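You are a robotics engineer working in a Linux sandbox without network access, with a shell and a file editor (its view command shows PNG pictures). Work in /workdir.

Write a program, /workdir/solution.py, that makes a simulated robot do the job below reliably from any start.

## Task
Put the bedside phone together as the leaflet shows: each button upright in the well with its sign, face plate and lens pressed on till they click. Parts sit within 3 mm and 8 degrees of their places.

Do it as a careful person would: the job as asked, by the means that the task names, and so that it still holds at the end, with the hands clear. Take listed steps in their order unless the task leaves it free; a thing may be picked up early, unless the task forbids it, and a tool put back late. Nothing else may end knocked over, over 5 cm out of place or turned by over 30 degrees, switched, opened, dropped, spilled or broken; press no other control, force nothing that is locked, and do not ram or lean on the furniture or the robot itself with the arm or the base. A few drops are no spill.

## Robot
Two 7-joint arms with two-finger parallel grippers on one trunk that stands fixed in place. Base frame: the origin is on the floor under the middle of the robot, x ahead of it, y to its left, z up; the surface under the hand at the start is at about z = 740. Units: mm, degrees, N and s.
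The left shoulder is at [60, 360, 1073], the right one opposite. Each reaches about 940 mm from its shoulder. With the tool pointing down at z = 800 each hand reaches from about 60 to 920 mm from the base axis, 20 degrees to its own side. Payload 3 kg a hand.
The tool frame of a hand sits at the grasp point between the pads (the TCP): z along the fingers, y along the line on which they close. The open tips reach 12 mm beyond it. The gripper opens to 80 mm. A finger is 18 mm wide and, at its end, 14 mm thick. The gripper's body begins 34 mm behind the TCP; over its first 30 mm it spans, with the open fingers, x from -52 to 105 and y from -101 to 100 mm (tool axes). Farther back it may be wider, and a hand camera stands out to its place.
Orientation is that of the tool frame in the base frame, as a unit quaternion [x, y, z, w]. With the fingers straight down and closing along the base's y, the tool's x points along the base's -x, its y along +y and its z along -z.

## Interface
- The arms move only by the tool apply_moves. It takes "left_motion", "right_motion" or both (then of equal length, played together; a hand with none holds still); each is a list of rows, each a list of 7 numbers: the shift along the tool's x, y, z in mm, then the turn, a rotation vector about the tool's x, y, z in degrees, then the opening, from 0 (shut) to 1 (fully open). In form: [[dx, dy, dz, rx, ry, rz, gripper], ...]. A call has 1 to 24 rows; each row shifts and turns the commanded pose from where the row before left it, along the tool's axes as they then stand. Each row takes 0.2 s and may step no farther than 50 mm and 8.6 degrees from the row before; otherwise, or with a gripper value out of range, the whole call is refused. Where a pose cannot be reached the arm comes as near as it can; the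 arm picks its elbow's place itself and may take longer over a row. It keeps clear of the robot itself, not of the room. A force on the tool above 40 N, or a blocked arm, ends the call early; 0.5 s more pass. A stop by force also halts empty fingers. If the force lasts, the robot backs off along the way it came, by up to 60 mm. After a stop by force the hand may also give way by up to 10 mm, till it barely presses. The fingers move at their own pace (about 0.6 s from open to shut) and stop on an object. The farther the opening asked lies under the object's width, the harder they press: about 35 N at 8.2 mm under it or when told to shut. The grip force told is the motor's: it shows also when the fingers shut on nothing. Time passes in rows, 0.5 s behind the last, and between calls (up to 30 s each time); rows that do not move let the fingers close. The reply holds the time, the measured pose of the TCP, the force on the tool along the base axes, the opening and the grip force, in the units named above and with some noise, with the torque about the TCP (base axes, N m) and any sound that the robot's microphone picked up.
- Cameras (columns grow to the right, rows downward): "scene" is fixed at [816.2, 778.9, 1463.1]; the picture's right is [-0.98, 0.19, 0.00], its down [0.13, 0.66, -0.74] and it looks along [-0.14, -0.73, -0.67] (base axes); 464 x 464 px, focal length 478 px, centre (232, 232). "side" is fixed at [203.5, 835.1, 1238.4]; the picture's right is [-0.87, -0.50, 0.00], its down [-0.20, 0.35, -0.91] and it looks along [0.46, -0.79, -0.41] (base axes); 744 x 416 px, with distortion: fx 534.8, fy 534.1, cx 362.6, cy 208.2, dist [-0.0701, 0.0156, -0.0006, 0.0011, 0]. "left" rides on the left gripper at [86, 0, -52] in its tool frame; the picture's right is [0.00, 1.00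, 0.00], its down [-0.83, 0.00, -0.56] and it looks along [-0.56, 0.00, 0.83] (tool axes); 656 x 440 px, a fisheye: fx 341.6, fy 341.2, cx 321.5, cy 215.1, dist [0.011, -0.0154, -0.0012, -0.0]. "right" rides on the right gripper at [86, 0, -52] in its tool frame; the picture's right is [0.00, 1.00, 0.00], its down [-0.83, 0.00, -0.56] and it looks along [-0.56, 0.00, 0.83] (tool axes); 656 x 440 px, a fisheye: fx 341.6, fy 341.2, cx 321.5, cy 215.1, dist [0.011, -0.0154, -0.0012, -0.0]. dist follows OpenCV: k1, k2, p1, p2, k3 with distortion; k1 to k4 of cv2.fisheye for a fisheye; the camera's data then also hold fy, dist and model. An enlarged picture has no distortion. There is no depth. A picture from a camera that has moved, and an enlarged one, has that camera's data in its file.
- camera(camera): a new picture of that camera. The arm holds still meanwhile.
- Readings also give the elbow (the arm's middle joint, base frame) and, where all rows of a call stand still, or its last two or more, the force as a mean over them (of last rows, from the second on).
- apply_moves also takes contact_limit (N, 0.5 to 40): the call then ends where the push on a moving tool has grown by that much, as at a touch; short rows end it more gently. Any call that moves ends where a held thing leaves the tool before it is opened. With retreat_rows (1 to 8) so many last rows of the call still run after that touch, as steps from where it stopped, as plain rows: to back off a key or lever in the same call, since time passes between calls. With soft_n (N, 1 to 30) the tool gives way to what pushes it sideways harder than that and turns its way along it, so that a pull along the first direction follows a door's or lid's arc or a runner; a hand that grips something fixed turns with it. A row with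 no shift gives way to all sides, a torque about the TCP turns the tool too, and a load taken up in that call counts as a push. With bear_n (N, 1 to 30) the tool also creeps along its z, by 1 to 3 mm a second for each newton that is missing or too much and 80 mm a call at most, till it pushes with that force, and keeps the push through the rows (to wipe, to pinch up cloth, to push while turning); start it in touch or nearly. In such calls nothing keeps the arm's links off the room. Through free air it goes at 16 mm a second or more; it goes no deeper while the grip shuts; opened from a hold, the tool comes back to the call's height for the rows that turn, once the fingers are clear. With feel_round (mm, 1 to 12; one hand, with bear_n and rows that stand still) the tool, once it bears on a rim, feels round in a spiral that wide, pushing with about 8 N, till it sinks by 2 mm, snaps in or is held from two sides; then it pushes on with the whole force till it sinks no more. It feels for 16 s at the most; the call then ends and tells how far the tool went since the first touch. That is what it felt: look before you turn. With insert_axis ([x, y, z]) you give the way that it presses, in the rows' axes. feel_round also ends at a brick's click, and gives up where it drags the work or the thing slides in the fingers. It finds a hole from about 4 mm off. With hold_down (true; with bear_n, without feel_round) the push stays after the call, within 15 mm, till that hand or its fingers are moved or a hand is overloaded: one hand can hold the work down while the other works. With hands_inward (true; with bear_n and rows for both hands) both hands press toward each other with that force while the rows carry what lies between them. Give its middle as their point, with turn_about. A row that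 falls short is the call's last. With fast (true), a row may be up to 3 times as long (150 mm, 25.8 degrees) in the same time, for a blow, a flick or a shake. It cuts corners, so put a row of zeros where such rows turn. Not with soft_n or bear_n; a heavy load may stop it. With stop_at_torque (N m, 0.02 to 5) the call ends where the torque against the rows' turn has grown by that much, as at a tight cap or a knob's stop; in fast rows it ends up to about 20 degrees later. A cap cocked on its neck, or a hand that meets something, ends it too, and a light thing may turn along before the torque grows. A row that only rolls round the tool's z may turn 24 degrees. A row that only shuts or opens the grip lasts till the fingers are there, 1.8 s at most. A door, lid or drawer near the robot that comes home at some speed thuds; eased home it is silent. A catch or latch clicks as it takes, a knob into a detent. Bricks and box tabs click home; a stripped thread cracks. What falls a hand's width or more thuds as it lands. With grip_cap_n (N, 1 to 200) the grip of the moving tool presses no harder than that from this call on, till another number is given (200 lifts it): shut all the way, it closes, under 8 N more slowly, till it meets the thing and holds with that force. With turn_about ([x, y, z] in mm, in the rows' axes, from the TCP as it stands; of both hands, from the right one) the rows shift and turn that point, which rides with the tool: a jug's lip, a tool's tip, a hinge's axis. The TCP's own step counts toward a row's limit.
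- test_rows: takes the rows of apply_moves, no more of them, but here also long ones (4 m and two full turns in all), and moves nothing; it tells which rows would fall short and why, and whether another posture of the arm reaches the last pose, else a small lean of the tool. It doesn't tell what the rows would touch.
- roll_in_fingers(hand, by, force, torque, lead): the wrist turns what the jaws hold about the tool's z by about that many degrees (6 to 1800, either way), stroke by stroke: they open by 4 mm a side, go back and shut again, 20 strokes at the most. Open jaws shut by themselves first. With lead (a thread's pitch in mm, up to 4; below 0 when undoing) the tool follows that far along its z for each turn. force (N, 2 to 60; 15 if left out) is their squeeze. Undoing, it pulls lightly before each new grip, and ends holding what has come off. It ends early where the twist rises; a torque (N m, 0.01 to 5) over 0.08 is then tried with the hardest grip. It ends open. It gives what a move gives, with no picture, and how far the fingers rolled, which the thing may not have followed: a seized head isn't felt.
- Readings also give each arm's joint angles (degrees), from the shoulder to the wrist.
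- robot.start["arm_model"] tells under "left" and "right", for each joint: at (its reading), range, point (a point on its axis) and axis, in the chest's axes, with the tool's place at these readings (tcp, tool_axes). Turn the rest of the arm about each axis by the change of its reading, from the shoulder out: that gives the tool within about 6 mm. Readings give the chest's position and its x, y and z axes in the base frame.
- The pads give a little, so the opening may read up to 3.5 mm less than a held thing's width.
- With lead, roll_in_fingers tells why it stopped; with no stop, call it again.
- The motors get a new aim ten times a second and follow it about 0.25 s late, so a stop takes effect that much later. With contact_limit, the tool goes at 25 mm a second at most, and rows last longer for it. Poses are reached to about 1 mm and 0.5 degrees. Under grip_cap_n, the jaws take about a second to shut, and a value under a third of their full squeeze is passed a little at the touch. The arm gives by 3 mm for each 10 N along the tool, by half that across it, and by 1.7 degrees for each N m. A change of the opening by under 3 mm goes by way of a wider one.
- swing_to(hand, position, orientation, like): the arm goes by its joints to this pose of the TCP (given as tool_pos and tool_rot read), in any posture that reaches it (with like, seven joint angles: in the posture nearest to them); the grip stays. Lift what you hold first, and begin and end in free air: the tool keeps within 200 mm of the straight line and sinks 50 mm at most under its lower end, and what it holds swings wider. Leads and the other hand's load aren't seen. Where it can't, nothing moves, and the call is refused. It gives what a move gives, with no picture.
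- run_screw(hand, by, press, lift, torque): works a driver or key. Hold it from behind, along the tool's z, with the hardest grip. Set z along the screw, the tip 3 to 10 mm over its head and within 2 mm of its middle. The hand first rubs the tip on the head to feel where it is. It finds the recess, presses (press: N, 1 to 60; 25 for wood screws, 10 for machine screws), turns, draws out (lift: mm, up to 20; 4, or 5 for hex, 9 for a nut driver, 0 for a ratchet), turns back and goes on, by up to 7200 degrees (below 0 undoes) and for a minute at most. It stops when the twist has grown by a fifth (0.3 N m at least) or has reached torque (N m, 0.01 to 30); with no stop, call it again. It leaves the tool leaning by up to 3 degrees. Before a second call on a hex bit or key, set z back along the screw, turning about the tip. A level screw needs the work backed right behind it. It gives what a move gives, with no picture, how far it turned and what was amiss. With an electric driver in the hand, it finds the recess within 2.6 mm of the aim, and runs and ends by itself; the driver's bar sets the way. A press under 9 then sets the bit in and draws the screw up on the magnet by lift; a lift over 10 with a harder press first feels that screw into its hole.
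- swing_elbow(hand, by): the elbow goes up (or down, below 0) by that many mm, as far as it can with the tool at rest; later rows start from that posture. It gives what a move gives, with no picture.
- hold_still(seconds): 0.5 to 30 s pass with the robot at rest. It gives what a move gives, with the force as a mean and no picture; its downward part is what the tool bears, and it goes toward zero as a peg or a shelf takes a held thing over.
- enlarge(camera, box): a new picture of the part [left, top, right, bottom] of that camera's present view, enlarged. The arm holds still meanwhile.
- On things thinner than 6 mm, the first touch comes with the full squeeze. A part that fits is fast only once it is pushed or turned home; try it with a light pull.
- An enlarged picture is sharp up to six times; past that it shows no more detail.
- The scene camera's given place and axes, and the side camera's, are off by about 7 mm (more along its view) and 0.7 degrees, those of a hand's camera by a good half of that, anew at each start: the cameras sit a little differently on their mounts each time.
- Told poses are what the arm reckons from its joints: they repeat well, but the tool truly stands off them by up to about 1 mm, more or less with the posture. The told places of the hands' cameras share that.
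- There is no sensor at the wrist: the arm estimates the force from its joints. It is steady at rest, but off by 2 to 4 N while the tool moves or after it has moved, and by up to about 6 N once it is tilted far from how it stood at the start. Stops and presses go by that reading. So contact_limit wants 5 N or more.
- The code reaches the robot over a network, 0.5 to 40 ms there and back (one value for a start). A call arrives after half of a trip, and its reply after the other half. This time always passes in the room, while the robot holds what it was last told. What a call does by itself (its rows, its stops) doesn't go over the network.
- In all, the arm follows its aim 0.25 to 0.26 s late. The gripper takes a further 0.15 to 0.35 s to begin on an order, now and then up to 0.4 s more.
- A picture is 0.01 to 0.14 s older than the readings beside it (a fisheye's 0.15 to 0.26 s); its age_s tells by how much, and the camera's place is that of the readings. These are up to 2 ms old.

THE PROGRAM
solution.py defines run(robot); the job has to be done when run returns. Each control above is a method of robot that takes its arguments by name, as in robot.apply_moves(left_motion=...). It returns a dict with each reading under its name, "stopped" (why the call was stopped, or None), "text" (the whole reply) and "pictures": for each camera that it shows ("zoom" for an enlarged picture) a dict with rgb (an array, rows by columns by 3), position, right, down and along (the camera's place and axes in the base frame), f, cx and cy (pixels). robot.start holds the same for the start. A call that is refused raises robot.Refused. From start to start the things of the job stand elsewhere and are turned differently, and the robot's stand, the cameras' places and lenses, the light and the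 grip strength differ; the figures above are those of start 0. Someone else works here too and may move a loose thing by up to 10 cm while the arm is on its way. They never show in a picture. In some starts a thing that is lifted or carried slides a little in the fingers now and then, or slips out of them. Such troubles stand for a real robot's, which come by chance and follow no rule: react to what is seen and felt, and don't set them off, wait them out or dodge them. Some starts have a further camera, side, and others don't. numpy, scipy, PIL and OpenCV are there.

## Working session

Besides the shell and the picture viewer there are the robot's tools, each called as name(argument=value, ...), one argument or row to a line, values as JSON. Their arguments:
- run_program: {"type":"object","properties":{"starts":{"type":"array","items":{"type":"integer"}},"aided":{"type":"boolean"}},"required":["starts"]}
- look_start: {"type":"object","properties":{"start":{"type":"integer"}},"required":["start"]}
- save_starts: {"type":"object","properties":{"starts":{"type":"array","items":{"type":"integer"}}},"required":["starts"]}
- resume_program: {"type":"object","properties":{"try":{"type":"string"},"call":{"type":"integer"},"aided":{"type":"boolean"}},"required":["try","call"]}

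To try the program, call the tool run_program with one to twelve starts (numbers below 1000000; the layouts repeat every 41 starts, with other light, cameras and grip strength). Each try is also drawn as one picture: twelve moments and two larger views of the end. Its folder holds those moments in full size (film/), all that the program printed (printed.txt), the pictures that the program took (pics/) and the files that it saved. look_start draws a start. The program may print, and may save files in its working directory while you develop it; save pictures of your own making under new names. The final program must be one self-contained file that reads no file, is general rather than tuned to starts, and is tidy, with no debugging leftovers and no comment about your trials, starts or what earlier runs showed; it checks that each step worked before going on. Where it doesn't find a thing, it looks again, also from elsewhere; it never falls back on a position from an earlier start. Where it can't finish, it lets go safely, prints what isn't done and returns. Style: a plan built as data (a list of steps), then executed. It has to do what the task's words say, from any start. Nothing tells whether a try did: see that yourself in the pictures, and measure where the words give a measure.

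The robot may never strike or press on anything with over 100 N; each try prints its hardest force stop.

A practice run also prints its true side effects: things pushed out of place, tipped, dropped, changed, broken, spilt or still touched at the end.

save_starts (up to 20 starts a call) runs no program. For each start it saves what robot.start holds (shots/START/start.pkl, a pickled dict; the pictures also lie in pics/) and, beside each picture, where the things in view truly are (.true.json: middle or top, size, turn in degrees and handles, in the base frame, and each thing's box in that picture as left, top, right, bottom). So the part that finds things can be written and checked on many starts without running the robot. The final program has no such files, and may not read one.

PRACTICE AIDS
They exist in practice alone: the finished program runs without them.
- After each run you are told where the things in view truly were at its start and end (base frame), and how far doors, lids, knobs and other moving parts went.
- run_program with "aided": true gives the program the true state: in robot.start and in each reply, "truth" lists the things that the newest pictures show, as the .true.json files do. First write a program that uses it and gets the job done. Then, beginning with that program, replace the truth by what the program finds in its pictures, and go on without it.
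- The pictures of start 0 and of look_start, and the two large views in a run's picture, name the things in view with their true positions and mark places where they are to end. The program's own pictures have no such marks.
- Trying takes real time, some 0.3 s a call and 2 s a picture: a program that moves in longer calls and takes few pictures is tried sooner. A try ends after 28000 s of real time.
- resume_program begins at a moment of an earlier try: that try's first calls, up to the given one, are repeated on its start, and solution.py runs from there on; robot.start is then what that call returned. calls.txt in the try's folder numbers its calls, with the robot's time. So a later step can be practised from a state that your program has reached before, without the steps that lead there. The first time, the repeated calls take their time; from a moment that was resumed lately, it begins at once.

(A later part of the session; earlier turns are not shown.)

```bash
cd /workdir && cat src/50_bench.py src/55_planning.py
```

```text
# ---------------------------------------------------------------- the bench

class Setback(Exception):
    """Something didn't go as meant; the step may be tried again."""


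TABLE_GUESS = 740.0
TILES = ((-130, 0), (-130, 320), (90, 320), (-130, -320), (90, -320))
ANGLES = ((420, 10, 0), (380, 28, -35), (400, 20, 50))
CALIBRATION_ANGLES = ((300, 20, 0), (260, 25, -100), (260, 0, -175), (210, 45, -20))


class Bench:
    """What is known of the table and the things on it, and the ways to move over it and look at it."""

    def __init__(self, robot):
        self.arms = [Arm(robot, name) for name in ("left", "right")]
        self.parts = kit()
        self.base = self.leaflet = None
        self.maps = []
        self.unnamed = []

    def place_of(self, part, base):
        return base @ frame(part.seat) if part.seated else part.pose

    def bodies(self, base, but=None):
        """(shape, pose) of the base and of all parts whose places are known."""
        parts = [part for part in self.parts.values() if part is not but and part.pose is not None]
        return [(BASE, base)] + [(part.shape, self.place_of(part, base)) for part in parts] + self.unnamed

    def screens(self, arm, but=None):
        """What may hide edges from an arm's camera, the base last."""
        hand = [(fingers(round(arm.opening)), arm.pose, 1.0)]
        bodies = self.bodies(arm.base, but)
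        return hand + [(shape, pose, 1.0) for shape, pose in bodies[1:]] + [(BASE, arm.base, -0.3)]

    def clearance(self, arm, shape, pose, but=None, base=None):
        """About how far a shape stays from the table and from all that stands on it."""
        points = carry(pose, shape.points)
        gaps = [points[:, 2].min() - arm.base[2, 3], EASEL.distance(self.leaflet, points).min()]
        for other, place in self.bodies(arm.base if base is None else base, but):
            if shape.distance(pose, carry(place, other.middle)) < norm(other.size) / 2 + 10:
                gaps += [other.distance(place, points).min(), shape.distance(pose, carry(place, other.corners)).min()]
        return min(gaps)

    # ---- moving

    def park(self, arm):
        if not arm.parked:
            self.travel(arm, frame((480, arm.side * 600, 1020)), alone=False)
            arm.parked = True

    def travel(self, arm, goal, load=None, alone=True):
        """Takes a hand up, over all things and round the leaflet to a goal. load: the points of what it holds."""
        if alone:
            self.park(self.arms[arm is self.arms[0]])
        arm.parked = False
        points = HAND_POINTS if load is None else np.vstack([HAND_POINTS, load])
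        floor = (TABLE_GUESS if self.base is None else self.base[2, 3]) + (75 if load is None else 56)
        ends = [shifted(pose, z=max(0, floor - carry(pose, points)[:, 2].min())) for pose in (arm.aim, goal)]
        stops = ends
        for limit in (60, 0, -60, -120) if self.base is not None else ():
            path = [pose for a, b in zip(stops, stops[1:]) for pose in arm.way(a, b, 30)]
            gaps = [EASEL.distance(self.leaflet, carry(pose, points)).min() for pose in ends + path]
            if min(gaps) >= min(15, gaps[0] - 2, gaps[1] - 2):
                break
            stops = [ends[0], *(shifted(end, x=min(0, self.base[0, 3] + limit - end[0, 3])) for end in ends), ends[1]]
        pace = 44 if load is None else 25
        trouble = arm.move((stops[0], pace / 2), *((stop, pace) for stop in stops[1:]), (goal, pace / 2))
        if load is None and arm.twisted and arm.untwist():
            return self.travel(arm, goal, alone=alone)
        if trouble or norm((arm.pose - goal)[:3, 3]) > 10:
            raise Setback(trouble or f"the {arm.name} hand didn't get where it was sent")

    def look_from(self, arms, target, distance, slant, yaw):
        """Takes the camera that is best placed to look at a target. Returns its arm."""
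        for arm in sorted(arms, key=lambda arm: norm(target - arm.shoulder) + 150 * arm.parked):
            pose = arm.viewpoint(target, distance, slant, yaw * arm.side)
            if pose is not None and EASEL.distance(self.leaflet, carry(pose, HAND_POINTS)).min() > 15:
                arm.grip = FULL_OPENING
                self.travel(arm, pose)
                return arm
        return None

    # ---- getting to know the base and the cameras

    def find_base(self):
        for arm, place, pitch in ((self.arms[0], (520, 80, 1110), 5), (self.arms[1], (500, -80, 1150), 0),
                                  (self.arms[0], (420, 200, 1200), 5)):
            self.travel(arm, frame(place, 0, pitch))
            for rough in spot_base(arm.picture(), TABLE_GUESS):
                base, share = find_base(arm.close_up(carry(rough, ring(280, 280, 0, DECK))), rough, 35)
                if share > 0.55:
                    self.base = frame(base[:3, 3], heading(base))
                    self.leaflet = self.base @ frame((BASE.size[0] / 2, 0, 0))
                    return
        raise Setback("the base wasn't found")

    def calibrate(self, name):
        """Finds how a hand's camera is mounted, from the base seen from several sides and from the hand's own pads."""
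        arm, = (arm for arm in self.arms if arm.name == name)
        sightings, base = [], self.base
        for angle in CALIBRATION_ANGLES:
            if self.look_from([arm], carry(base, (0, 0, DECK)), *angle):
                view = arm.close_up(carry(base, ring(240, 240, 0, DECK)))
                seen, share = find_base(view, base, 12 if sightings else 25)
                if share > 0.5:
                    arm.mount, base = calibrate(sightings := sightings + [(view, seen)])
                    sightings = [(view, fit(view, BASE, base, LOOSE, 1.5)[0]) for view, _ in sightings]
        if len(sightings) < 2:
            raise Setback(f"the {name} camera doesn't see the base")
        self.travel(arm, base @ frame((-130, 0, 150)))
        view = arm.close_up(carry(arm.pose, 1.15 * PADS.corners))
        pads, share = fit(view, PADS, arm.pose, (5, 5, 5, 1, 0, 1), 3.0)
        arm.mount, arm.base = calibrate(sightings, [(view, PADS, pads, arm.pose)] if share > 0.3 else [])
        self.base = arm.base

    def find_leaflet(self):
        """Finds the leaflet behind the base. Till then the hands keep off all that lies behind the base."""
        for angle in ((470, 30, 0), (450, 20, -25), (430, 40, 20)):
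            if arm := self.look_from(self.arms, carry(self.base, (150, 0, 20)), *angle):
                rough = arm.base @ frame((150, 0, 0))
                view = arm.close_up(carry(rough, ring(200, 680, 0, 40, 30)))
                found = search(view, LEAFLET, [rough @ frame(yaw=yaw) for yaw in range(-10, 11)], 140, 3,
                               screens=[(BASE, arm.base, 1), (fingers(80), arm.pose, 5)])
                LOG("leaflet", found[0][1], step_of(inv(arm.base) @ found[0][0]))
                if found and found[0][1] > 0.5:
                    self.leaflet = found[0][0]
                    return

    def follow_base(self, arm, seen, place=np.eye(4)):
        """Takes over where an arm sees the base round a place, if that has moved."""
        before, now = arm.base @ place, seen @ place
        shift = frame((*now[:2, 3], 0), heading(now)) @ inv(frame((*before[:2, 3], 0), heading(before)))
        if norm((now - before)[:2, 3]) > 1.7 or abs(heading(shift)) > 1:
            LOG("follow", step_of(inv(arm.base) @ shift @ arm.base))
            for holder in (self, *self.arms):
                holder.base = shift @ holder.base

    def check_base(self):
        """Looks whether the base still stands where it stood."""
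        for angle in (CALIBRATION_ANGLES[0], *ANGLES[1:]):
            if arm := self.look_from(self.arms, carry(self.base, (0, 0, DECK)), *angle):
                for rough in [arm.base, *spot_base(arm.picture(), arm.base[2, 3])]:
                    view = arm.close_up(carry(rough, ring(280, 280, 0, DECK)))
                    found = search(view, BASE, [rough @ frame(yaw=yaw) for yaw in range(-6, 7)], 30, 2, keep=2)
                    LOG("rebase", found[0][1])
                    if found and found[0][1] > 0.45:
                        return self.follow_base(arm, found[0][0])
        raise Setback("the base wasn't found")

    # ---- finding the parts

    def note(self, view, kind, pose):
        """Enters a fitted shape as the part that it is. Returns that part, or None."""
        name, pose = name_of(view, kind, pose)
        self.unnamed = [(shape, other) for shape, other in self.unnamed if norm((other - pose)[:3, 3]) > 15]
        if name is None or self.parts[name].seated:
            self.unnamed.append((kind.shape, pose))
            return None
        self.parts[name].pose = pose
        return self.parts[name]

    def missing(self):
        return [part for part in self.parts.values() if part.pose is None]

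    def scan(self, middle, angle, thorough):
        """Looks at the table round a point and enters the parts that it finds there."""
        arm = self.look_from(self.arms, middle, *angle)
        if arm is None:
            return
        table = arm.base[2, 3]
        view = arm.close_up(middle + ring(380, 400, 60, 0) * angle[0] / 420)
        screens = [(BASE, arm.base, 3), (fingers(80), arm.pose, 3), (EASEL, self.leaflet, 0)]
        chart = TableMap(view, np.r_[middle[:2], table], 250, screens)
        for part in self.missing():
            for rough in chart.slabs(part.shape, part.kind is RECEIVER) if part.kind in (SHEET, RECEIVER) else ():
                rough = frame((*view.slide(rough[:3, 3], table + part.shape.middle[2])[:2], table), heading(rough))
                rough, share, _ = large_part_at(view, part.kind, rough, 24, screens)
                if share > 0.33 and part.pose is None:
                    close = arm.close_up(carry(rough, 1.25 * part.shape.corners))
                    pose, share, reverse = large_part_at(close, part.kind, rough, 24, screens)
                    if share > max(0.42, reverse + 0.06) and close.shows(carry(pose, part.shape.corners)).all():
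                        part.pose = pose
        for point, _, radius, length in sorted(chart.spots(), key=lambda spot: spot[3]):
            known = any(part.shape.distance(part.pose, view.slide(point, table + 0.5 * part.shape.size[2])) < 8
                        for part in self.parts.values() if part.pose is not None)
            likely = radius > 4 and length < 48
            if self.missing() and not known and (likely or thorough) and view.shows(around(point, 15)).all():
                close = arm.close_up(around(point, 40))
                if found := small_part_at(close, point, table, screens):
                    self.note(close, *found)
        self.maps.append(chart)

    def survey(self):
        """Looks over the whole table, from other sides too while parts are missing."""
        for turn, angle in enumerate(ANGLES):
            for _, pose in list(self.unnamed):
                if self.missing():
                    self.scan(pose[:3, 3], (260, *angle[1:]), False)
            for tile in TILES:
                if self.missing():
                    self.scan(carry(self.base, (*tile, 0)), angle, turn == 2)

    def find(self, part):
        """Looks for a part where it was lost, then everywhere."""
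        for angle in ANGLES:
            if part.pose is None and part.lost_at is not None:
                self.scan(np.r_[part.lost_at[:2], self.base[2, 3]], angle, angle is not ANGLES[0])
        if part.pose is None:
            self.survey()
        if part.pose is None:
            raise Setback("it wasn't found")


# ---------------------------------------------------------------- choosing grips
# A place is a part's pose in the frame of the phone's base.

PITCHES = (0, -10, 10, -20, 20, -25, -29, 30, -32, 38, 46, 54)
PAD_MIDDLE = np.array([0, 0, -3.0])
HOVER = 55.0
REGRIP_COST = 1.0


@dataclass(eq=False)
class Grip:
    """A way for one arm to hold a part."""

    arm: Arm
    hand: np.ndarray     # the hand's pose in the part's frame
    gape: float          # the opening with which the fingers come
    width: float = None  # the opening at which they hold; None for a rough grip

    @property
    def cost(self):
        return 0.5 * (lean(self.hand) / 45) ** 2 + 0.1 * self.arm.parked

    @property
    def slack(self):
        """The opening with which the fingers leave."""
        return self.width + 8 if self.width else self.gape


def hand_at(point, yaw, pitch, lowest):
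    """A hand with its pads on the upright through a point and its fingertips at a height."""
    hand = frame(point, yaw, pitch) @ frame(-PAD_MIDDLE)
    return shifted(hand, z=lowest - carry(hand, PADS.corners)[:, 2].min())


def grips_on(kind, arms):
    """All ways to hold an upright part squarely from above."""
    return [Grip(arm, hand_at(kind.handle, yaw + flip, pitch, kind.handle[2] - kind.depth), width + 12, width)
            for arm, (yaw, width), flip, pitch in itertools.product(arms, kind.widths.items(), (0, 180), PITCHES)]


def scoops_on(kind, arms):
    """Rough grips from any side: the fingers go down beside a small part and sweep it between them."""
    gape = norm(kind.shape.size[:2]) + 8
    aside = (FULL_OPENING - gape) / 2
    return [Grip(arm, hand_at((0, 0, 0), yaw, pitch, 5) @ frame((0, side * aside, 0)), gape + 2 * abs(side) * aside)
            for side, arm, yaw, pitch in itertools.product((0, -1, 1), arms, range(0, 360, 10), PITCHES) if aside > 0]


def hover_over(hand):
    return hand @ frame((0, 0, HOVER))


def is_seat(place):
    return place[2, 3] > 15


def effort(bench, part, grip, place):
    """How awkward a grip on a part is at a place; infinite where it can't be done."""
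    arm = grip.arm
    hand = shifted(arm.base @ place @ grip.hand, z=part.kind.drop * is_seat(place))
    cost = max(arm.strain(hand), arm.strain(hover_over(hand)))
    if np.isinf(cost) or arm.side * hand[1, 3] < -220:
        return np.inf
    tips = bench.clearance(arm, fingers(round(grip.slack if is_seat(place) else grip.gape)), hand, part)
    body = min(bench.clearance(arm, HAND_BODY, pose, part) for pose in (hand, hover_over(hand)))
    if tips < 0.3 or body < 4:
        return np.inf
    return cost + 0.5 * max(0, 1 - body / 12)


def free_places(bench, part, avoid=()):
    """A few places on the table, near the base, where a part can be set down and taken again."""
    radius = norm(part.shape.size[:2]) / 2
    points = carry(bench.base, grid(315, 705, 15).reshape(-1, 3) - (90, 0, 0))
    bodies = [*bench.bodies(bench.base, part), *avoid]
    room = np.min([shape.distance(pose, points + 2 * UP) for shape, pose in bodies], axis=0) - radius
    merit = room.clip(None, 60) - 0.1 * np.abs(points[:, 1]) - 0.05 * np.abs(points[:, 0] - bench.base[0, 3] + 170)
    chosen = []
    for point in points[[index for index in np.argsort(-merit) if room[index] > 15]]:
        if len(chosen) < 4 and all(norm(point - other) > 70 for other in chosen):
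            chosen += [point] * any(chart.holds(point, radius + 20) for chart in bench.maps)
    return [inv(bench.base) @ frame(point, yaw) for point in chosen for yaw in range(0, 360, 45)]


def choose_move(bench, part, avoid=()):
    """The grip for a part and where to take it: its seat, or a place on the table to take it anew.

    With bodies to avoid it goes to a place on the table that is clear of them.
    """
    here = inv(bench.base) @ part.pose
    grips = grips_on(part.kind, bench.arms)
    seats = [frame(part.seat, yaw) for yaw in range(0, 360, part.period)]

    def feasible(candidates, places):
        costs = ((grip.cost + effort(bench, part, grip, place), grip, place) for grip in candidates for place in places)
        return sorted((item for item in costs if item[0] < np.inf), key=lambda item: item[0])

    picks, puts = feasible(grips, [here]), feasible(grips, seats)
    picks = picks or feasible(scoops_on(part.kind, bench.arms), [here])[:12]
    moves = [(first + second - grip.cost, grip, seat)
             for first, grip, _ in picks for second, same, seat in puts if same is grip and not avoid]
    if picks and puts and all(move[0] > picks[0][0] + puts[0][0] + REGRIP_COST for move in moves):
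        for place in free_places(bench, part, avoid):
            stay = functools.cache(lambda grip: effort(bench, part, grip, place))
            first, grip = min(((cost + stay(grip), grip) for cost, grip, _ in picks), key=lambda item: item[0])
            moves.append((first + min(cost + stay(other) for cost, other, _ in puts) + REGRIP_COST, grip, place))
    cost, grip, place = min(moves, key=lambda move: move[0], default=(np.inf, None, None))
    if np.isinf(cost):
        raise Setback("no hand can take it there")
    return grip, place
```

```bash
cd /workdir && cat src/60_hands.py src/90_plan.py; cat dev/mk dev/w_log.py dev/t1.py dev/an.py
```

```text
# ---------------------------------------------------------------- handling parts

AS_GRIPPED = (0.3, 1, 4, 1, 2, 1)
SLIPPED = (3, 1, 4, 4, 10, 1)
SLIDES = [(0, 0, z, roll, pitch, 0) for z in (0, -4) for roll, pitch in ((0, 0), (0, -10), (0, 10), (-6, 0), (6, 0))]
NEARLY_STILL = (3, 3, 0.7, 0.2, 0.2, 0.7)
IN_SEAT = (1, 1, 1, 1, 1, 2)


def span_of(shape, pose, margin):
    """Points that take in a shape and a margin round it."""
    return carry(pose, shape.corners + margin * unit(shape.corners - shape.middle))


def holding(arm):
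    return arm.grip == 0 and arm.opening > 6


def let_go(arm, opening):
    arm.set_grip(opening)
    arm.move((shifted(arm.aim, z=10), 4), (hover_over(shifted(arm.aim, z=10)), 15))


def grasp(grip, hand):
    """Lowers the open fingers from over a pose and shuts them there."""
    arm = grip.arm
    if arm.move((hand @ frame((0, 0, 28)), 12), rest=1) or arm.move((hand, 4.5), contact_limit=10):
        raise Setback("the fingers met something on their way down")
    arm.set_grip(0)
    LOG("grip", arm.opening)
    if not holding(arm) or grip.width and abs(arm.opening - grip.width) > 4:
        raise Setback("the fingers didn't get it")


def pick(bench, part, grip):
    """Takes a last look at a part and shuts the fingers on it. Returns its pose in the hand."""
    arm = grip.arm
    arm.grip = grip.gape
    bench.travel(arm, hover_over(part.pose @ grip.hand))
    view = arm.close_up(span_of(part.shape, part.pose, 22))
    poses = [at_height(part.pose, arm.base[2, 3]) @ frame(yaw=turn) for turn in (-3, -1.5, 0, 1.5, 3)]
    found = search(view, part.shape, poses, 8, keep=2, screens=bench.screens(arm, part))
    LOG("pick", part, arm, view, found[0] if found else None, part.pose)
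    if not found or found[0][1] < 0.4 or name_of(view, part.kind, found[0][0])[0] not in (part.name, None):
        raise Setback("it isn't where it was")
    part.pose = found[0][0]
    grasp(grip, part.pose @ grip.hand)
    miss = step_of(inv(arm.pose) @ part.pose @ grip.hand)
    return nudge(miss * (1, 0, 1, 0, 1, 0)) @ inv(grip.hand)


def sight(bench, part, grip, held, place):
    """Looks at a held part over a place. Returns its pose in the hand and the pose of that place."""
    arm, expected = grip.arm, grip.arm.pose @ held
    view = arm.close_up(np.vstack([span_of(part.shape, expected, 8),
                                   carry(arm.base @ place, ring(*part.shape.size[:2] + 80, 30, 10))]))
    *screens, _ = bench.screens(arm, part)
    pivot = frame(part.kind.handle - UP * part.kind.depth / 2, heading(grip.hand))
    pose, share = max((fit(view, part.shape, expected @ pivot @ nudge(slide) @ inv(pivot), SLIPPED, 2.5, screens[:1], expected, pivot)
                       for slide in SLIDES), key=lambda found: found[1])
    slide = step_of(inv(expected @ pivot) @ pose @ pivot)
    if abs(slide[0]) < 3 and norm(slide[3:]) < 3:
        pose, _ = fit(view, part.shape, pose, AS_GRIPPED, 1.0, screens[:1], expected, pivot)
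    LOG("held", part, arm, view, (pose, share), expected)
    if share < 0.4 or not holding(arm):
        raise Setback("it has slipped in the fingers")
    base = arm.base
    if is_seat(place):
        screens.append((part.shape, pose, 1.5))
        starts = search(view, BASE, [base @ frame(yaw=turn) for turn in (-1, 0, 1)], 5, 0.7, 2, screens)
        base, share = max((fit(view, BASE, start, NEARLY_STILL, 1.5, screens) for start, _ in [(base, 0), *starts]),
                          key=lambda found: found[1])
        LOG("base", part, arm, view, (base, share), arm.base, place)
        if share < 0.4:
            raise Setback("the base isn't where it was")
        bench.follow_base(arm, base, place)
    return inv(arm.pose) @ pose, base @ place


def lower(arm, hand, entry, short):
    """Lowers a hand to a height over a pose, circling a little where the part catches. Returns whether it got there."""
    if trouble := arm.move((shifted(hand, z=entry + 8), 5), (shifted(hand, z=entry + 2.5), 6), rest=2):
        raise Setback(trouble)
    arm.move((shifted(hand, z=entry + 1.5), 1.5), (shifted(hand, z=short), 1.2), contact_limit=12)
    LOG("down", short, (arm.pose - hand)[:3, 3])
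    for radius in (1.0, 2.0):
        if (height := (arm.pose - hand)[2, 3]) > short + 0.8 and height > entry - 2.5 and entry and holding(arm):
            z = max(short, height - 2)
            circle = [shifted(hand, *radius * unit(point)[:2], z) for point in ring(2, 2, 1, 0)]
            arm.move(*((pose, 3) for pose in circle), (shifted(hand, z=z), 3), rest=1)
            arm.move((shifted(hand, z=short), 1.2), contact_limit=12)
            LOG("wiggle", (arm.pose - hand)[:3, 3])
    return (arm.pose - hand)[2, 3] < max(entry - 1.5, short + 0.8, 3)


def put(bench, part, grip, held, place):
    """Takes a held part to a place and lowers it as far as the fingers have room."""
    arm, entry = grip.arm, part.kind.entry * is_seat(place)
    rise = max(entry + 10, DECK + 17 - place[2, 3]) if entry else 25
    for _ in range(2):
        bench.travel(arm, shifted(arm.base @ place, z=rise) @ inv(held), carry(held, part.shape.corners))
        held, goal = sight(bench, part, grip, held, place) if grip.width else (held, arm.base @ place)
        short = next(z for z in itertools.count(0, 0.25) if 0.6 < bench.clearance(
            arm, fingers(round(grip.slack)), shifted(goal @ inv(held), z=z), part, goal @ inv(place)))
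        arrived = lower(arm, goal @ inv(held), entry, max(short, part.kind.drop * (part.kind is SHEET)))
        if not holding(arm):
            raise Setback("it slipped out of the fingers")
        if arrived:
            return
    raise Setback("it doesn't go in")


def check_place(bench, arm, part, place):
    """Looks whether a part rests at a place, and enters it there."""
    expected = arm.base @ place
    view = arm.close_up(span_of(part.shape, expected, 25))
    pose, share = fit(view, part.shape, expected, IN_SEAT if is_seat(place) else FLAT, 2.5, bench.screens(arm, part))
    LOG("seat", part, arm, view, (pose, share), expected)
    miss = step_of(inv(expected) @ pose)
    if share < 0.4 or is_seat(place) and (norm(miss[:3]) > 3.5 or norm(miss[3:]) > 5):
        raise Setback("it doesn't sit right")
    part.pose, part.seated = pose, is_seat(place)


def give_back(bench, part, grip):
    """Frees a hand after a setback: what it still holds goes back where it was taken."""
    arm, hand = grip.arm, part.pose @ grip.hand
    if holding(arm) and norm((arm.pose - hand)[:3, 3]) > 10:
        with contextlib.suppress(Setback):
            bench.travel(arm, shifted(hand, z=20), carry(inv(grip.hand), part.shape.corners))
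            arm.move((hand, 2), contact_limit=6)
    part.lose(carry(arm.pose @ inv(grip.hand), part.shape.middle))
    let_go(arm, max(arm.opening, grip.slack))


def transfer(bench, part, grip, place):
    """Moves a part from where it lies to a place."""
    LOG("move", part.name, grip, place)
    clicks = grip.arm.clicks
    try:
        put(bench, part, grip, pick(bench, part, grip), place)
    except Setback:
        give_back(bench, part, grip)
        raise
    let_go(grip.arm, grip.slack)
    part.lose(carry(bench.base @ place, part.shape.middle))
    part.clicked = grip.arm.clicks > clicks
    if grip.width:
        check_place(bench, grip.arm, part, place)


def seat_part(bench, name):
    part = bench.parts[name]
    for _ in range(4):
        bench.find(part)
        transfer(bench, part, *choose_move(bench, part))
        if part.seated:
            return
    raise Setback("no hand can take it to its place")


def press_home(bench, name):
    """Presses on a part with shut fingers till it clicks."""
    part = bench.parts[name]
    if part.clicked:
        return
    grip = min(grips_on(part.kind, bench.arms), key=lambda grip: grip.cost + effort(bench, part, grip, frame(part.seat)))
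    arm, clicks = grip.arm, grip.arm.clicks
    tips = carry(grip.hand, fingers(0).corners)
    tip = tips[tips[:, 2] < tips[:, 2].min() + 0.5].mean(0)
    hand = bench.place_of(part, arm.base) @ shifted(grip.hand, *(part.kind.handle - tip))
    arm.grip = 0
    bench.travel(arm, shifted(hand, z=12))
    for force in (18, 30):
        if not part.clicked:
            arm.move((shifted(hand, z=4), 2), rest=1)
            arm.move((shifted(hand, z=-12), 0.75), rest=1, contact_limit=force)
            LOG("press", (arm.pose - hand)[:3, 3])
            arm.move((shifted(hand, z=12), 4))
            part.clicked = arm.clicks > clicks
    arm.move((hover_over(hand), 15))
    if not part.clicked:
        raise Setback("it didn't click")


FRONT_WALL = Kind(BASE, 360, (-93.25, -8, DECK), 6, {90: 19.5}, 0)
PULLS = (0, 25, 35, 45)


def draw_base_near(bench):
    """Where a seat is out of both arms' reach, draws the base nearer by its front wall."""
    def reached(part, pull):
        hands = [(grip.arm, shifted(bench.base, x=-pull) @ frame(part.seat) @ grip.hand) for grip in grips_on(part.kind, bench.arms)]
        return any(arm.strain(hand) + arm.strain(hover_over(hand)) < np.inf for arm, hand in hands)

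    pull = next((pull for pull in PULLS if all(reached(part, pull - 3) for part in bench.parts.values())), PULLS[-1])
    LOG("pull", pull)
    if not pull:
        return
    goal = shifted(bench.base, x=-pull)
    for part in bench.parts.values():
        bench.find(part)
        if BASE.distance(goal, carry(part.pose, part.shape.corners)).min() < 20 and part.pose[0, 3] < goal[0, 3]:
            transfer(bench, part, *choose_move(bench, part, [(BASE, goal)]))
    grip = min((grip for grip in grips_on(FRONT_WALL, bench.arms) if lean(grip.hand) < 1),
               key=lambda grip: grip.arm.strain(bench.base @ grip.hand))
    arm, hand = grip.arm, grip.arm.base @ grip.hand
    arm.grip = grip.width + 5
    bench.travel(arm, hover_over(hand))
    try:
        grasp(grip, hand)
        arm.move((shifted(hand, x=-pull), 3), contact_limit=30)
        LOG("pulled", (arm.pose - hand)[:3, 3], arm.force)
        bench.follow_base(arm, arm.pose @ inv(grip.hand))
    finally:
        let_go(arm, grip.width + 5)
    bench.check_base()


# ---------------------------------------------------------------- the plan

def clear_hands(bench):
    for arm in bench.arms:
        bench.park(arm)


PLAN = [
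    ("find the base", Bench.find_base),
    ("calibrate the left camera", Bench.calibrate, "left"),
    ("calibrate the right camera", Bench.calibrate, "right"),
    ("find the leaflet", Bench.find_leaflet),
    ("find the parts", Bench.survey),
    ("bring the base within reach", draw_base_near),
    *((f"put button {sign} in its well", seat_part, sign) for sign in WELLS),
    ("lay the face plate on", seat_part, "face plate"),
    ("press the face plate till it clicks", press_home, "face plate"),
    ("set the lens on", seat_part, "lens"),
    ("press the lens till it clicks", press_home, "lens"),
    ("put the sounder in", seat_part, "sounder"),
    ("put the plunger in", seat_part, "plunger"),
    ("lay the handset in its cradle", seat_part, "handset"),
]
ATTEMPTS = 4


def attempt(bench, title, action, *arguments):
    """Does one step of the plan, again after a setback. Returns whether it worked."""
    for count in range(ATTEMPTS):
        try:
            if count and all(arm.base is not None for arm in bench.arms):
                bench.check_base()
            action(bench, *arguments)
            return True
        except Setback as setback:
            LOG("!!", str(setback))
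            print(f"{title}: {setback}")
            if "wasn't found" in str(setback): break
    return False


def run(robot):
    bench = Bench(robot)
    for title, *_ in itertools.dropwhile(lambda step: attempt(bench, *step), PLAN):
        print("not done:", title)
    with contextlib.suppress(Setback):
        clear_hands(bench)
#!/bin/bash
cd /workdir; cat src/*.py dev/w_log.py dev/t1.py > solution.py; python -c "import ast;ast.parse(open('solution.py').read())" && python -m pyflakes solution.py 2>/dev/null | head
import pickle,time,os
_P=[];_L=[]
def _f(a,n=1): return '['+' '.join(f'{x:.{n}f}' for x in np.ravel(a))+']'
def _pic(v): return dict(rgb=v.rgb.astype(np.uint8),f=v.told_focal[0],fy=v.told_focal[1],cx=v.centre[0],cy=v.centre[1],position=v.told[:3,3],right=v.told[:3,0],down=v.told[:3,1],along=v.told[:3,2],dist=v.fisheye,model=None if v.fisheye is None else 'fisheye')
def _say(s):
    with open('log.txt','a') as f: f.write(s)
_N=[0]
def LOG(tag,*a):
    if tag in('pick','held','seat','base'):
        part,arm,view,found,exp=a[:5]
        if found is None: return _say(f' {tag}:none')
        T=a[5] if tag=='base' else np.eye(4)
        _P.append((tag,part.name,_pic(view) if tag!='base' else None,arm.mount,found[0],arm.pose,arm.opening,exp))
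        _say(f' {tag}#{len(_P)-1} {found[1]:.2f}{_f(step_of(inv(exp@T)@found[0]@T))}')
    elif tag=='move':
        e=Rotation.from_matrix((a[2]@a[1].hand)[:3,:3]).as_euler('ZYX',degrees=True)
        _say(f'\n{a[0]} @{_N[0]} {a[1].arm.name[0]} {_f(e[:2],0)} w{a[1].width}'+('' if a[2][2,3]>5 else f' STAGE{_f(a[2][:2,3],0)}'))
    else: _say(f' {tag} '+' '.join(_f(x) if isinstance(x,np.ndarray) else f'{x:.2f}' if isinstance(x,float) else str(x) for x in a))
_J=[]
class _Spy:
    def __init__(s,r): s.r=r;s.start=r.start;s.Refused=r.Refused
    def __getattr__(s,k):
        def call(**kw):
            _N[0]+=1;out=getattr(s.r,k)(**kw)
            _J.append((_N[0],k,{x:out[x] for x in out if x not in('pictures','text')}))
            extra={x:out[x] for x in out if x not in s.start and out[x] and not any(w in x for w in('mean','allow','stops so far','stopped in'))}
            if extra: _say(f' <<{_N[0]} {extra}>>')
            if out.get('stopped') and 'as much as was asked' not in out['stopped']: _say(f' <<{_N[0]} {out["stopped"][:130]}>>')
            return out
        return call
_run,_Bench0=run,Bench;_B=[]
class Bench(_Bench0):
    def __init__(s,r): _Bench0.__init__(s,r);_B.append(s)
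def run(robot):
    try: _run(_Spy(robot))
    finally:
        b=_B[0];_say(f'\nend @{_N[0]}\n')
        pickle.dump((_P,{a.name:(a.mount,a.base) for a in b.arms},{n:(p.pose,p.seated) for n,p in b.parts.items()},b.leaflet),open('log.pkl','wb'))
        pickle.dump(_J,open('calls.pkl','wb'))
import sys,re,glob
# prints only the moves of each run in which something was unusual
for run in sorted(r for a in sys.argv[1:] for r in glob.glob(a)):
    L=open(run+'/log.txt').read().split('\n');out=[];w=0
    for l in L:
        odd='!!' in l or 'untwist' in l or re.search(r"<<\d+ (?!\{'heard': 'snap'\})",l) or l.count(' held#')>1 or 'wNone' in l or 'pulled' in l
        for tag,sh,v in re.findall(r'(pick|held|base|seat)#\d+ ([.\d]+)\[([^]]*)\]',l):
            v=[abs(float(x)) for x in v.split()]
            odd=odd or float(sh)<.48 or tag=='seat' and (max(v[:3])>2.2 or max(v[3:])>3) or tag=='held' and (max(v[:3])>3 or max(v[3:])>3)
        w+='wiggle' in l
        if odd:
            l=re.sub(r'-?0\.0\b','0',l);l=re.sub(r'([ [-])0\.',r'\1.',l);l=re.sub(r' grip [.\d]+','',l) if 'fingers' not in l else l
            l=re.sub(r'\[([^]]*)\]',lambda m:'' if len(m[1].split())==6 and all(re.fullmatch(r'-?[.\d]+',x) and abs(float(x))<1.6 for x in m[1].split()) else m[0],l)
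            out.append('  '+l.replace('; the commanded pose is now the measured one','')[:520])
    print(run,f'{len(L)-3} moves, {w} wiggles');print('\n'.join(out)) if out else 0
```

```bash
cd /workdir && python dev/an.py 'runs/020_*'; ls runs | tail -12; cat dev/lib.py dev/s5.py dev/state.py dev/t4.py; nproc; df -h /workdir | tail -1
```

```text
runs/020_start11 8 moves, 0 wiggles
  red @63 r [90 -20] w15 pick#0 .28[-5.4 -3.8 0 0 0 -1.8] !! it isn't where it was rebase .88
  4 @147 r [0 0] w19 pick#25 .84 held#26 .81 base#27 .94 down 0 [0 -.2 .3] seat#28 .88 !! no hand can take it there rebase .74 !! no hand can take it there rebase .75 !! no hand can take it there rebase .74 !! no hand can take it there
runs/020_start12 20 moves, 1 wiggles
  2 @115 r [0 0] w19 pick#16 .86[1.7 1.3 0 0 0 0] held#17 .74[.9 .1 1.7 .5 -5.3 0] base#18 .87 down 8.75 [.2 .5 8.7] seat#19 .81
runs/020_start15 9 moves, 5 wiggles
  3 @62 r [-45 0] w19 STAGE[-225 -60] pick#0 .90 held#1 .79 down 0 [.3 .4 .5] seat#2 .86 pulled [-24.7 .4 -.4] [5.1 -.8 1.7] follow [-24.6 0 0 0 0 -.2] rebase .81
  blue @142 l [180 30] w19 pick#17 .85[1.6 .8 -.9 0 0 -.3] held#18 .82 base#19 .67 down 7.50 [.2 -.1 8.6] wiggle [.2 0 8.7] wiggle [-.2 0 8.6] held#20 .79 base#21 .66[1.9 -.2 -.1 0 0 -.3] follow [-1.6 .5 0 0 0 -.3] down 8.00 [.1 -.2 9.0] wiggle [.1 -.1 8.9] wiggle [.2 -.1 8.9] !! it doesn't go in rebase .77
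  blue @176 l [180 30] w19 pick#22 .85 held#23 .79[.2 -1.2 1.8 .3 -.3 -.4] base#24 .62 down 8.75 [.4 -.1 10.1] wiggle [0 -.1 10.1] wiggle [-.1 -.1 10.1] held#25 .79 base#26 .67 down 10.25 [.4 -.1 11.3] wiggle [.3 -.5 11.1] wiggle [-.2 .4 11.4] !! it doesn't go in rebase .78
  blue @209 l [180 30] w19 pick#27 .84 held#28 .78[.2 -1.2 3.1 0 -.5 -.1] base#29 .66 down 10.00 [.5 .2 11.2] wiggle [.3 0 11.2] wiggle [-.1 .2 11.2] held#30 .78 base#31 .66[2.2 .3 0 0 0 -.5] follow [-1.6 .3 0 0 0 -.5] down 10.25 [.3 .2 11.4] wiggle [.1 .2 11.3] wiggle [.1 .2 11.2] !! it doesn't go in rebase .78
  blue @242 l [180 30] w19 pick#32 .85 held#33 .80[.3 -1.1 1.6 .3 -.2 -.3] base#34 .66 down 8.00 [.1 .1 9.3] wiggle [0 .1 9.2] wiggle [.1 -.1 9.2] held#35 .82 base#36 .64 down 7.50 [-.1 -.5 8.7] wiggle [-.2 -.3 8.7] wiggle [-.1 -.1 8.7] !! it doesn't go in
runs/020_start3 22 moves, 4 wiggles
  green @76 l [0 0] w19 pick#4 .32[-6.2 -4.9 -2.0 0 0 2.0] !! it isn't where it was rebase .81
  6 @179 r [0 0] w19 pick#33 .90 !! the fingers met something on their way down rebase .70
  * @244 r [0 0] w19 untwist False untwist False pick#50 .89 held#51 .80 base#52 .82 down 0 [.2 -.4 .8] seat#53 .88
runs/020_start4 22 moves, 6 wiggles
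  6 @164 r [176 -20] wNone STAGE[-75 -180] pick#32 .82 down 0 [.3 -.3 0]
runs/020_start5 23 moves, 3 wiggles
  red @66 l [180 30] w19 pick#0 .86[2.1 -.4 -1.6 0 0 -.2] held#1 .65[-.5 -.5 -6.7 0 .8 .1] base#2 .73 down 0 [-.1 .1 5.8] seat#3 .84
  6 @168 r [0 0] w19 pick#32 .87 held#33 .79[-.3 .1 -3.4 .1 .8 -.1] base#34 .92 down 3.25 [.6 0 3.5] seat#35 .84
  7 @180 r [0 0] w19 pick#36 .82 <<186 stopped in row 21 (right hand): the held thing left the tool>> !! stopped in row 21 (right hand): the held thing left the tool rebase .71
  7 @194 r [0 0] w19 pick#37 .81 grip .00 !! the fingers didn't get it rebase .71
  face plate @297 r [90 -25] w16 untwist False pick#65 .72[.6 1.4 1.6 0 0 -.3] held#66 .68 base#67 .53 down 6 [.7 -.4 5.1] seat#68 .75 <<320 {'heard': 'snap'}>> press [-.3 -.1 1.0]
  handset @362 l [180 0] w38 pick#81 .61 held#82 .69[.2 0 -4.8 .3 -.3 .3] base#83 .96 down 0 [0 -.7 5.2] wiggle [0 .3 -.6] seat#84 .62
runs/020_start7 22 moves, 1 wiggles
runs/020_start8 19 moves, 4 wiggles
  blue @118 r [180 30] w19 pick#14 .82 held#15 .76 base#16 .65 down 8.50 [.3 .1 9.4] wiggle [-.1 .3 9.7] wiggle [-.1 .3 9.6] held#17 .75 base#18 .64 down 9.00 [.2 0 9.8] wiggle [.2 0 10] wiggle [.2 .2 9.9] !! it doesn't go in rebase .67 follow [-1.8 -.4 0 0 0 -.2]
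  blue @150 r [180 30] w19 pick#19 .82 held#20 .74[.3 -.1 3.5 .3 -.7 -.6] base#21 .63 down 10.00 [.3 -1.1 10.9] wiggle [.4 -.7 10.8] wiggle [-.3 0 10.7] seat#22 .89
  9 @268 r [0 -20] w19 pick#55 .31[11.6 -2.8 0 0 0 1.4] !! it isn't where it was rebase .60
  # @316 r [90 0] w15 pick#68 .90 held#69 .88 base#70 .73 down 7.00 [-.3 -.1 7.1] seat#71 .87 !! no hand can take it there rebase .57 follow [-.7 -2.4 0 0 0 -.4] !! no hand can take it there rebase .58 !! no hand can take it there rebase .58 !! no hand can take it there
016_start12
017_start12
018_start5
019_start5
020_start11
020_start12
020_start15
020_start3
020_start4
020_start5
020_start7
020_start8
import sys,glob,pickle,json,os
sys.path.insert(0,'/workdir/dev')
from util import sheet,load,C0
for f in sorted(glob.glob('/workdir/src/*.py')): exec(compile(open(f).read(),f,'exec'))
np.set_printoptions(suppress=True,linewidth=170,precision=2)
def draw(view,items,screens=(),gam=.55,flip=True,up=1):
    im=(255*(view.rgb/255.)**gam).astype(np.uint8)
    if up>1: im=cv2.resize(im,None,fx=up,fy=up,interpolation=cv2.INTER_CUBIC)
    for k,(shape,pose) in enumerate(items):
        p,_=shape.outline(pose,view,screens)
        for u,v in (view.project(carry(pose,p))+.5)*up-.5: cv2.circle(im,(int(u*16),int(v*16)),12,[(255,0,255),(0,255,0),(255,255,0)][k%3],-1,cv2.LINE_AA,4)
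    return im[::-1,::-1] if flip else im
def show(p): return np.r_[p[:3,3],Rotation.from_matrix(p[:3,:3]).as_euler('ZYX',degrees=True)].round(2)
NAMES=dict(zip('one two three four five six seven eight nine star zero hash'.split(),'123456789*0#'))
def truth(s):
    T={}
    for f in glob.glob(f'/workdir/shots/{s}/**/*.true.json',recursive=True):
        j=json.load(open(f));j=j if isinstance(j,list) else j['things']
        for t in j:
            w=t['name'].split()[0];T[NAMES.get(w,w)]=t
    return T
RUNS=[(s,f'runs/007_start{s}/log.pkl') for s in (2,10,14,15)]+[(s,f'runs/008_start{s}/log2.pkl') for s in (1,5,9,12,19)]
def LOG(*a): pass
class Fake:
    start=pickle.load(open('/workdir/shots/1/start.pkl','rb'))
def bench_of(run):
    P,cal,parts,lf=pickle.load(open(run+'/log.pkl','rb'));b=Bench(Fake());b.leaflet=lf
    for a in b.arms: a.mount,a.base=cal[a.name];b.base=a.base
    for k,(p,s) in parts.items(): b.parts[k].pose,b.parts[k].seated=p,s
    return b,P
from lib import *
import time
Ls=pickle.load(open('dev/layouts.pkl','rb'))
known={3:frame((859,152,740),-1.7),11:frame((829,126,740),2.3),12:frame((840,-45,740),.6)}
class M:
    def __init__(s,b): s.b=b
    def holds(s,p,r): return p[0]-r>s.b[0,3]-260
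for s,name in((3,'4'),(4,'6'),(5,'2'),(11,'5'),(15,'8')):
    B,leaf,T=Ls[s]
    b=Bench(Fake());b.base=frame((*B,740));b.leaflet=known.get(s,leaf);b.maps=[M(b.base)]
    for a in b.arms:a.base=b.base
    for n,t in T.items(): b.parts['plunger' if n=='hook' else n].pose=frame((*t['centre'][:2],740),t['yaw']+90)
    p=b.parts[name];t=time.time()
    try:
        g,pl=choose_move(b,p);h=p.pose@g.hand;print(s,show(h),g.gape,g.width,show(pl),round(g.arm.stretch(h)[2]),b.clearance(g.arm,HAND_BODY,h,p).round(),round(time.time()-t,1))
    except Setback as e: print(s,e)
import sys,pickle,numpy as np
_,cal,parts,*lf=pickle.load(open(sys.argv[1]+'/log.pkl','rb'))
L=lambda a:None if a is None else np.asarray(a).tolist()
print('_LEAF=',L(lf[0]) if lf else None);print('_CAL=',{k:(L(m),L(b)) for k,(m,b) in cal.items()})
print('_PARTS=',{k:(L(p),bool(s)) for k,(p,s) in parts.items()})
print('''
def _bench(robot):
    b=Bench(_Spy(robot))
    for a in b.arms: a.mount,a.base=map(np.array,_CAL[a.name]);b.base=a.base;a.grip=a.opening;a.parked=abs(a.pose[1,3])>500
    for k,(p,s) in _PARTS.items(): b.parts[k].pose=None if p is None else np.array(p);b.parts[k].seated=s
    b.leaflet=np.array(_LEAF) if _LEAF else b.base@frame((105,0,0))
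    return b
def _dump(b): pickle.dump((_P,{a.name:(a.mount,a.base) for a in b.arms},{n:(p.pose,p.seated) for n,p in b.parts.items()},b.leaflet),open('log.pkl','wb'))
''')
def run(robot):
    for n in('left','right'): robot.start['pictures'][n]=robot.camera(camera=n)['pictures'][n]
    r=robot.hold_still(seconds=.5)
    for k in r:
        if k!='pictures': robot.start[k]=r[k]
    b=_bench(robot);a=b.arms[1]
    def J(t): print(t,a.reply['clock'],a.reply['right_joint angles'],_f(a.pose[:3,3]))
    a.move((shifted(a.aim,z=230),25));J('up')
    def swing(p):
        t=p@TURN_OVER
        try:
            a.reply=robot.swing_to(hand='right',position=t[:3,3].tolist(),orientation=Rotation.from_matrix(t[:3,:3]).as_quat().tolist(),like=[0,15,0,105,0,60,0]);a.aim=a.pose;J('swung');return True
        except robot.Refused as e: print('refused',e)
    if not swing(frame((560,-450,1020))):
        a.move((frame((500,-360,1020)),40));J('home');swing(frame((560,-450,1020)))
    for p in (frame((520,-620,1000)),frame((640,-213,850),90,-20),frame((380,-520,1080)),frame((640,-213,850),90,-20),frame((500,-360,1020))):
        a.move((p,44));J('go')
    swing(frame((560,-450,1020)))
2
/dev/vda        252G  4.2G   77G   6% /
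```

```bash
cd /workdir && cat runs/020_*start12*/log.txt 2>/dev/null | cut -c1-330 | head -30; cat dev/v.py dev/ends.py dev/s3.py
```

```text
 leaflet 0.61 [165.7 -14.7 0.0 0.0 0.0 1.4] pull 0
red @66 r [180 10] w19 pick#0 0.82[-0.4 0.9 0.0 0.0 0.0 0.2] grip 17.90 held#1 0.80[-0.4 1.1 -0.7 0.1 1.0 -0.0] base#2 0.62[0.6 0.2 -0.0 -0.0 -0.0 0.1] down 0 [-0.2 -0.1 0.1] seat#3 0.78[0.5 0.0 0.5 0.1 0.2 -0.1]
green @79 r [90 0] w15 pick#4 0.82[1.3 -0.4 0.0 0.0 0.0 0.2] grip 13.90 held#5 0.74[0.5 -0.0 0.1 -0.0 0.2 0.1] base#6 0.78[1.2 -0.4 0.2 -0.0 0.1 0.1] down 0 [0.1 -0.0 0.9] seat#7 0.76[0.8 -0.0 0.2 -0.3 0.1 -0.3]
blue @91 r [90 -10] w15 pick#8 0.81[-0.0 1.0 0.0 0.0 0.0 0.0] grip 13.90 held#9 0.67[-0.5 -0.1 0.1 -0.1 0.4 -0.1] base#10 0.69[-0.9 0.3 0.2 -0.0 -0.1 0.1] down 0 [-0.4 -0.1 0.0] seat#11 0.76[-1.1 0.2 0.4 0.1 -0.3 0.0]
1 @103 r [0 0] w19 pick#12 0.84[-0.3 0.8 0.0 0.0 0.0 0.1] grip 17.90 held#13 0.75[-0.0 -0.1 0.8 0.2 -0.2 -0.1] base#14 0.87[-0.5 0.5 0.5 -0.0 -0.0 0.0] down 0 [0.4 0.3 0.5] seat#15 0.79[-0.1 0.6 0.5 -0.1 -0.0 -0.2]
2 @115 r [0 0] w19 pick#16 0.86[1.7 1.3 0.0 0.0 0.0 -0.0] grip 17.90 held#17 0.74[0.9 0.1 1.7 0.5 -5.3 0.0] base#18 0.87[-0.8 0.6 -0.3 -0.0 -0.0 -0.5] down 8.75 [0.2 0.5 8.7] seat#19 0.81[0.0 0.6 0.4 -0.3 -0.0 0.1]
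3 @127 r [90 10] w15 pick#20 0.82[-1.8 -0.4 0.0 0.0 0.0 0.3] grip 14.10 held#21 0.78[-0.3 -0.5 -0.6 -1.1 -0.2 0.2] base#22 0.69[-0.8 0.2 0.3 -0.0 -0.0 0.1] down 0 [-0.3 0.3 0.3] seat#23 0.83[-0.6 0.4 0.5 -0.0 -0.4 0.1]
4 @139 r [0 -10] w19 pick#24 0.85[1.1 0.3 0.0 0.0 0.0 -0.3] grip 17.90 held#25 0.67[-0.1 0.0 0.6 0.1 0.2 -0.0] base#26 0.88[-0.7 0.5 0.4 -0.1 -0.0 -0.0] down 0 [0.3 0.1 0.6] seat#27 0.84[0.1 0.4 0.4 0.0 -0.1 -0.0]
5 @152 r [0 0] w19 pick#28 0.84[-0.4 -0.8 0.0 0.0 0.0 -0.3] grip 17.90 held#29 0.75[-0.2 -0.2 -0.2 -0.1 0.4 0.1] base#30 0.84[-0.5 0.4 0.4 -0.1 -0.0 -0.0] down 7.50 [0.1 0.5 7.7] seat#31 0.85[-0.6 0.5 0.2 -0.1 -0.2 -0.0]
6 @164 r [0 0] w19 pick#32 0.84[1.1 0.7 0.0 0.0 0.0 -0.3] grip 17.90 held#33 0.71[-0.0 -0.2 0.9 -0.2 -0.3 0.2] base#34 0.84[-0.4 0.7 0.5 -0.0 0.0 -0.5] down 8.25 [-0.3 -0.0 8.5] seat#35 0.81[-0.1 0.5 0.3 -0.3 -0.1 0.0]
7 @177 r [180 0] w19 pick#36 0.81[0.1 -0.9 0.0 0.0 0.0 0.0] grip 17.90 held#37 0.83[0.3 -1.4 0.3 -0.2 -0.5 -0.0] base#38 0.86[-0.6 -0.4 0.1 0.1 -0.0 0.1] down 0 [-0.5 -0.3 0.9] seat#39 0.80[-0.8 -0.2 0.6 0.1 -0.1 0.0]
8 @190 r [0 0] w19 pick#40 0.79[-0.5 0.6 0.0 0.0 0.0 0.3] grip 17.90 held#41 0.73[-0.3 0.1 0.4 0.1 0.4 0.0] base#42 0.86[-0.5 0.5 0.6 -0.1 -0.0 0.1] down 8.00 [0.1 -0.0 8.0] seat#43 0.81[-0.4 0.4 0.2 0.1 -0.1 0.2]
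9 @203 r [0 0] w19 pick#44 0.81[0.4 1.5 0.0 0.0 0.0 0.4] grip 17.90 held#45 0.74[-0.2 -0.2 0.4 0.0 0.2 0.0] base#46 0.90[-0.4 0.5 0.3 -0.0 0.0 0.0] down 8.00 [0.0 -0.0 7.3] seat#47 0.83[-0.3 0.1 0.1 0.1 -0.2 -0.5]
* @215 r [0 0] w19 pick#48 0.87[2.1 1.3 0.0 0.0 0.0 0.3] grip 17.90 held#49 0.74[-0.0 0.1 1.0 -0.1 -0.1 0.1] base#50 0.75[-0.3 0.6 0.7 -0.0 -0.1 0.0] down 0 [-0.1 0.0 0.5] seat#51 0.84[0.2 -0.0 0.5 0.2 0.0 0.0]
0 @227 r [0 0] w19 pick#52 0.86[1.0 0.5 0.0 0.0 0.0 -0.3] grip 17.90 held#53 0.65[-0.2 0.1 0.9 0.1 0.3 -0.1] base#54 0.77[-0.0 0.5 0.2 -0.0 -0.1 -0.2] down 7.75 [-0.4 0.1 9.3] wiggle [-0.4 0.3 7.4] seat#55 0.79[-0.3 0.7 0.1 -0.3 -0.1 -0.4]
# @242 r [0 10] w19 pick#56 0.85[-0.8 1.1 0.0 0.0 0.0 0.1] grip 17.90 held#57 0.77[-0.2 -0.2 0.6 -0.1 0.4 0.2] base#58 0.78[0.4 0.3 -0.3 0.0 -0.1 -0.1] down 7.75 [-0.4 0.2 8.1] seat#59 0.89[-0.3 0.3 0.3 0.0 -0.0 0.9]
face plate @254 l [-90 0] w16 pick#60 0.72[-1.9 1.0 -0.7 0.0 0.0 -0.4] grip 15.20 held#61 0.70[-0.8 0.1 0.5 0.4 -0.2 -0.0] base#62 0.84[-0.6 -0.4 0.1 0.4 -0.1 -0.1] down 6 [-0.0 0.2 6.1] seat#63 0.66[-0.3 0.1 1.3 0.3 -0.0 -0.4] <<270 {'heard': 'snap'}>> press [0.4 -0.3 0.2]
lens @272 r [0 0] w37.8 pick#64 0.77[0.0 1.0 0.0 0.0 0.0 -0.3] grip 37.00 held#65 0.76[0.2 -0.3 0.7 -0.4 -0.4 0.3] base#66 0.82[-0.6 0.7 0.9 -0.1 -0.1 0.2] down 0 [0.5 0.3 0.8] <<283 {'heard': 'snap'}>> seat#67 0.81[-0.2 0.4 -0.1 -0.1 -0.7 0.6]
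sounder @285 r [-150 -10] w36 pick#68 0.88[-0.7 -0.7 0.0 0.0 0.0 0.5] grip 34.80 held#69 0.78[0.6 -0.9 0.3 0.6 -0.0 -0.0] base#70 0.78[-0.9 -0.4 0.1 -0.0 0.0 0.0] down 0 [-0.1 0.0 0.2] seat#71 0.86[-0.8 -0.1 1.3 -0.0 0.1 0.1]
plunger @298 r [0 0] w12 pick#72 0.88[1.2 1.7 0.0 0.0 0.0 0.6] grip 11.00 held#73 0.90[-0.1 0.2 1.1 0.1 0.2 -0.0] base#74 0.90[-0.2 0.9 0.5 -0.0 -0.1 0.0] down 0 [-0.7 -0.5 0.7] seat#75 0.84[-0.0 0.0 0.6 -0.0 -0.2 0.1]
handset @310 l [0 0] w38 pick#76 0.61[-0.3 0.2 0.0 0.0 0.0 0.0] grip 37.60 held#77 0.68[-0.1 0.5 0.9 -0.0 0.2 -0.1] base#78 0.84[0.1 0.9 0.2 -0.1 0.0 0.3] down 0 [0.1 -0.3 0.5] seat#79 0.53[-0.5 0.7 -0.2 -0.2 0.5 0.1]
end @325
from lib import *
# usage: v.py run idx... : draws logged fits
run=sys.argv[1];P=pickle.load(open(run+'/log.pkl','rb'))[0];parts=kit();ims=[];lab=[]
for a in sys.argv[2:]:
    i=int(a.rstrip('r'));tag,name,pic,m,pose,hand,op,exp=P[i]
    j=i
    while P[j][2] is None: j-=1
    v=View(P[j][2],m);sh=BASE if tag=='base' else parts[name].shape
    ims.append(cv2.resize(draw(v,[] if a[-1]=='r' else [(sh,pose)],[(fingers(round(op)),hand,1)],gam=.6),(490,490),interpolation=cv2.INTER_AREA));lab.append(f'{i} {tag} {name}')
sheet(ims,min(4,len(ims)),'pics/a.png',lab)
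import sys,glob
from PIL import Image,ImageDraw
runs=sorted(r for a in sys.argv[1:] for r in glob.glob(a));n=min(4,len(runs));S=450
o=Image.new('RGB',(S*n,S*((len(runs)+n-1)//n)))
for k,r in enumerate(runs):
    f=sorted(glob.glob(r+'/pics/*zoom.png'),key=lambda f:int(f.split('/')[-1].split('_')[0]))[-1]
    i=Image.open(f).convert('RGB').rotate(180).resize((S,S),Image.LANCZOS).point(lambda v:255*(v/255)**.6);ImageDraw.Draw(i).text((4,4),r[5:],fill='red');o.paste(i,(k%n*S,k//n*S))
o.save('pics/a.png')
from lib import *
import time
NS=(3,3,.7,.2,.2,.7)
for run in sys.argv[1:]:
    b,P=bench_of(run);out=[];seated=set()
    for i,(tag,name,pic,m,pose,hand,op,exp) in enumerate(P):
        if tag=='seat': seated.add(name)
        if tag=='held' and P[i-1][0]=='pick' and P[i+1][0]=='base':
            v=View(pic,m);part=b.parts[name];k=part.kind;F=[(fingers(round(op)),hand,1)]
            pv=frame(np.array(k.handle)-UP*k.depth/2,heading(inv(exp)@hand))
            p1,s1=fit(v,k.shape,exp,(3,1,4,3,10,1),2.5,F,pivot=pv)
            p2,s2=fit(v,k.shape,p1,(.3,1,4,1,2,1),1.0,F,exp,pv)
            B=P[i+1][7];S=F+[(b.parts[n].shape,B@frame(b.parts[n].seat),1) for n in seated if n!=name]+[(k.shape,p2,1.5)]
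            B1,t1=fit(v,BASE,B,NS,2,S);t=time.time()
            f=search(v,BASE,[B@frame(yaw=y) for y in(-1,0,1)],5,.7,2,S);B2,t2=fit(v,BASE,f[0][0],NS,1,S);t=time.time()-t
            H=frame(yaw=heading(hand))[:3,:3];w=part.seat+UP*10
            D=lambda a,e,c:(carry(a,c)-carry(e,c))@H
            g=lambda a:','.join(f'{x:.1f}' for x in a)
            out.append(f"{name[0]}{heading(hand):.0f} {s1:.2f} {g(D(p1,exp,(0,0,0)))}>{g(D(p2,exp,(0,0,0)))} B {t1:.2f} {g(D(B1,B,w))} {t2:.2f} {g(D(B2,B1,w))}")
    print(run,round(t,2));print('\n'.join(' | '.join(out[i:i+2]) for i in range(0,len(out),2)))
```

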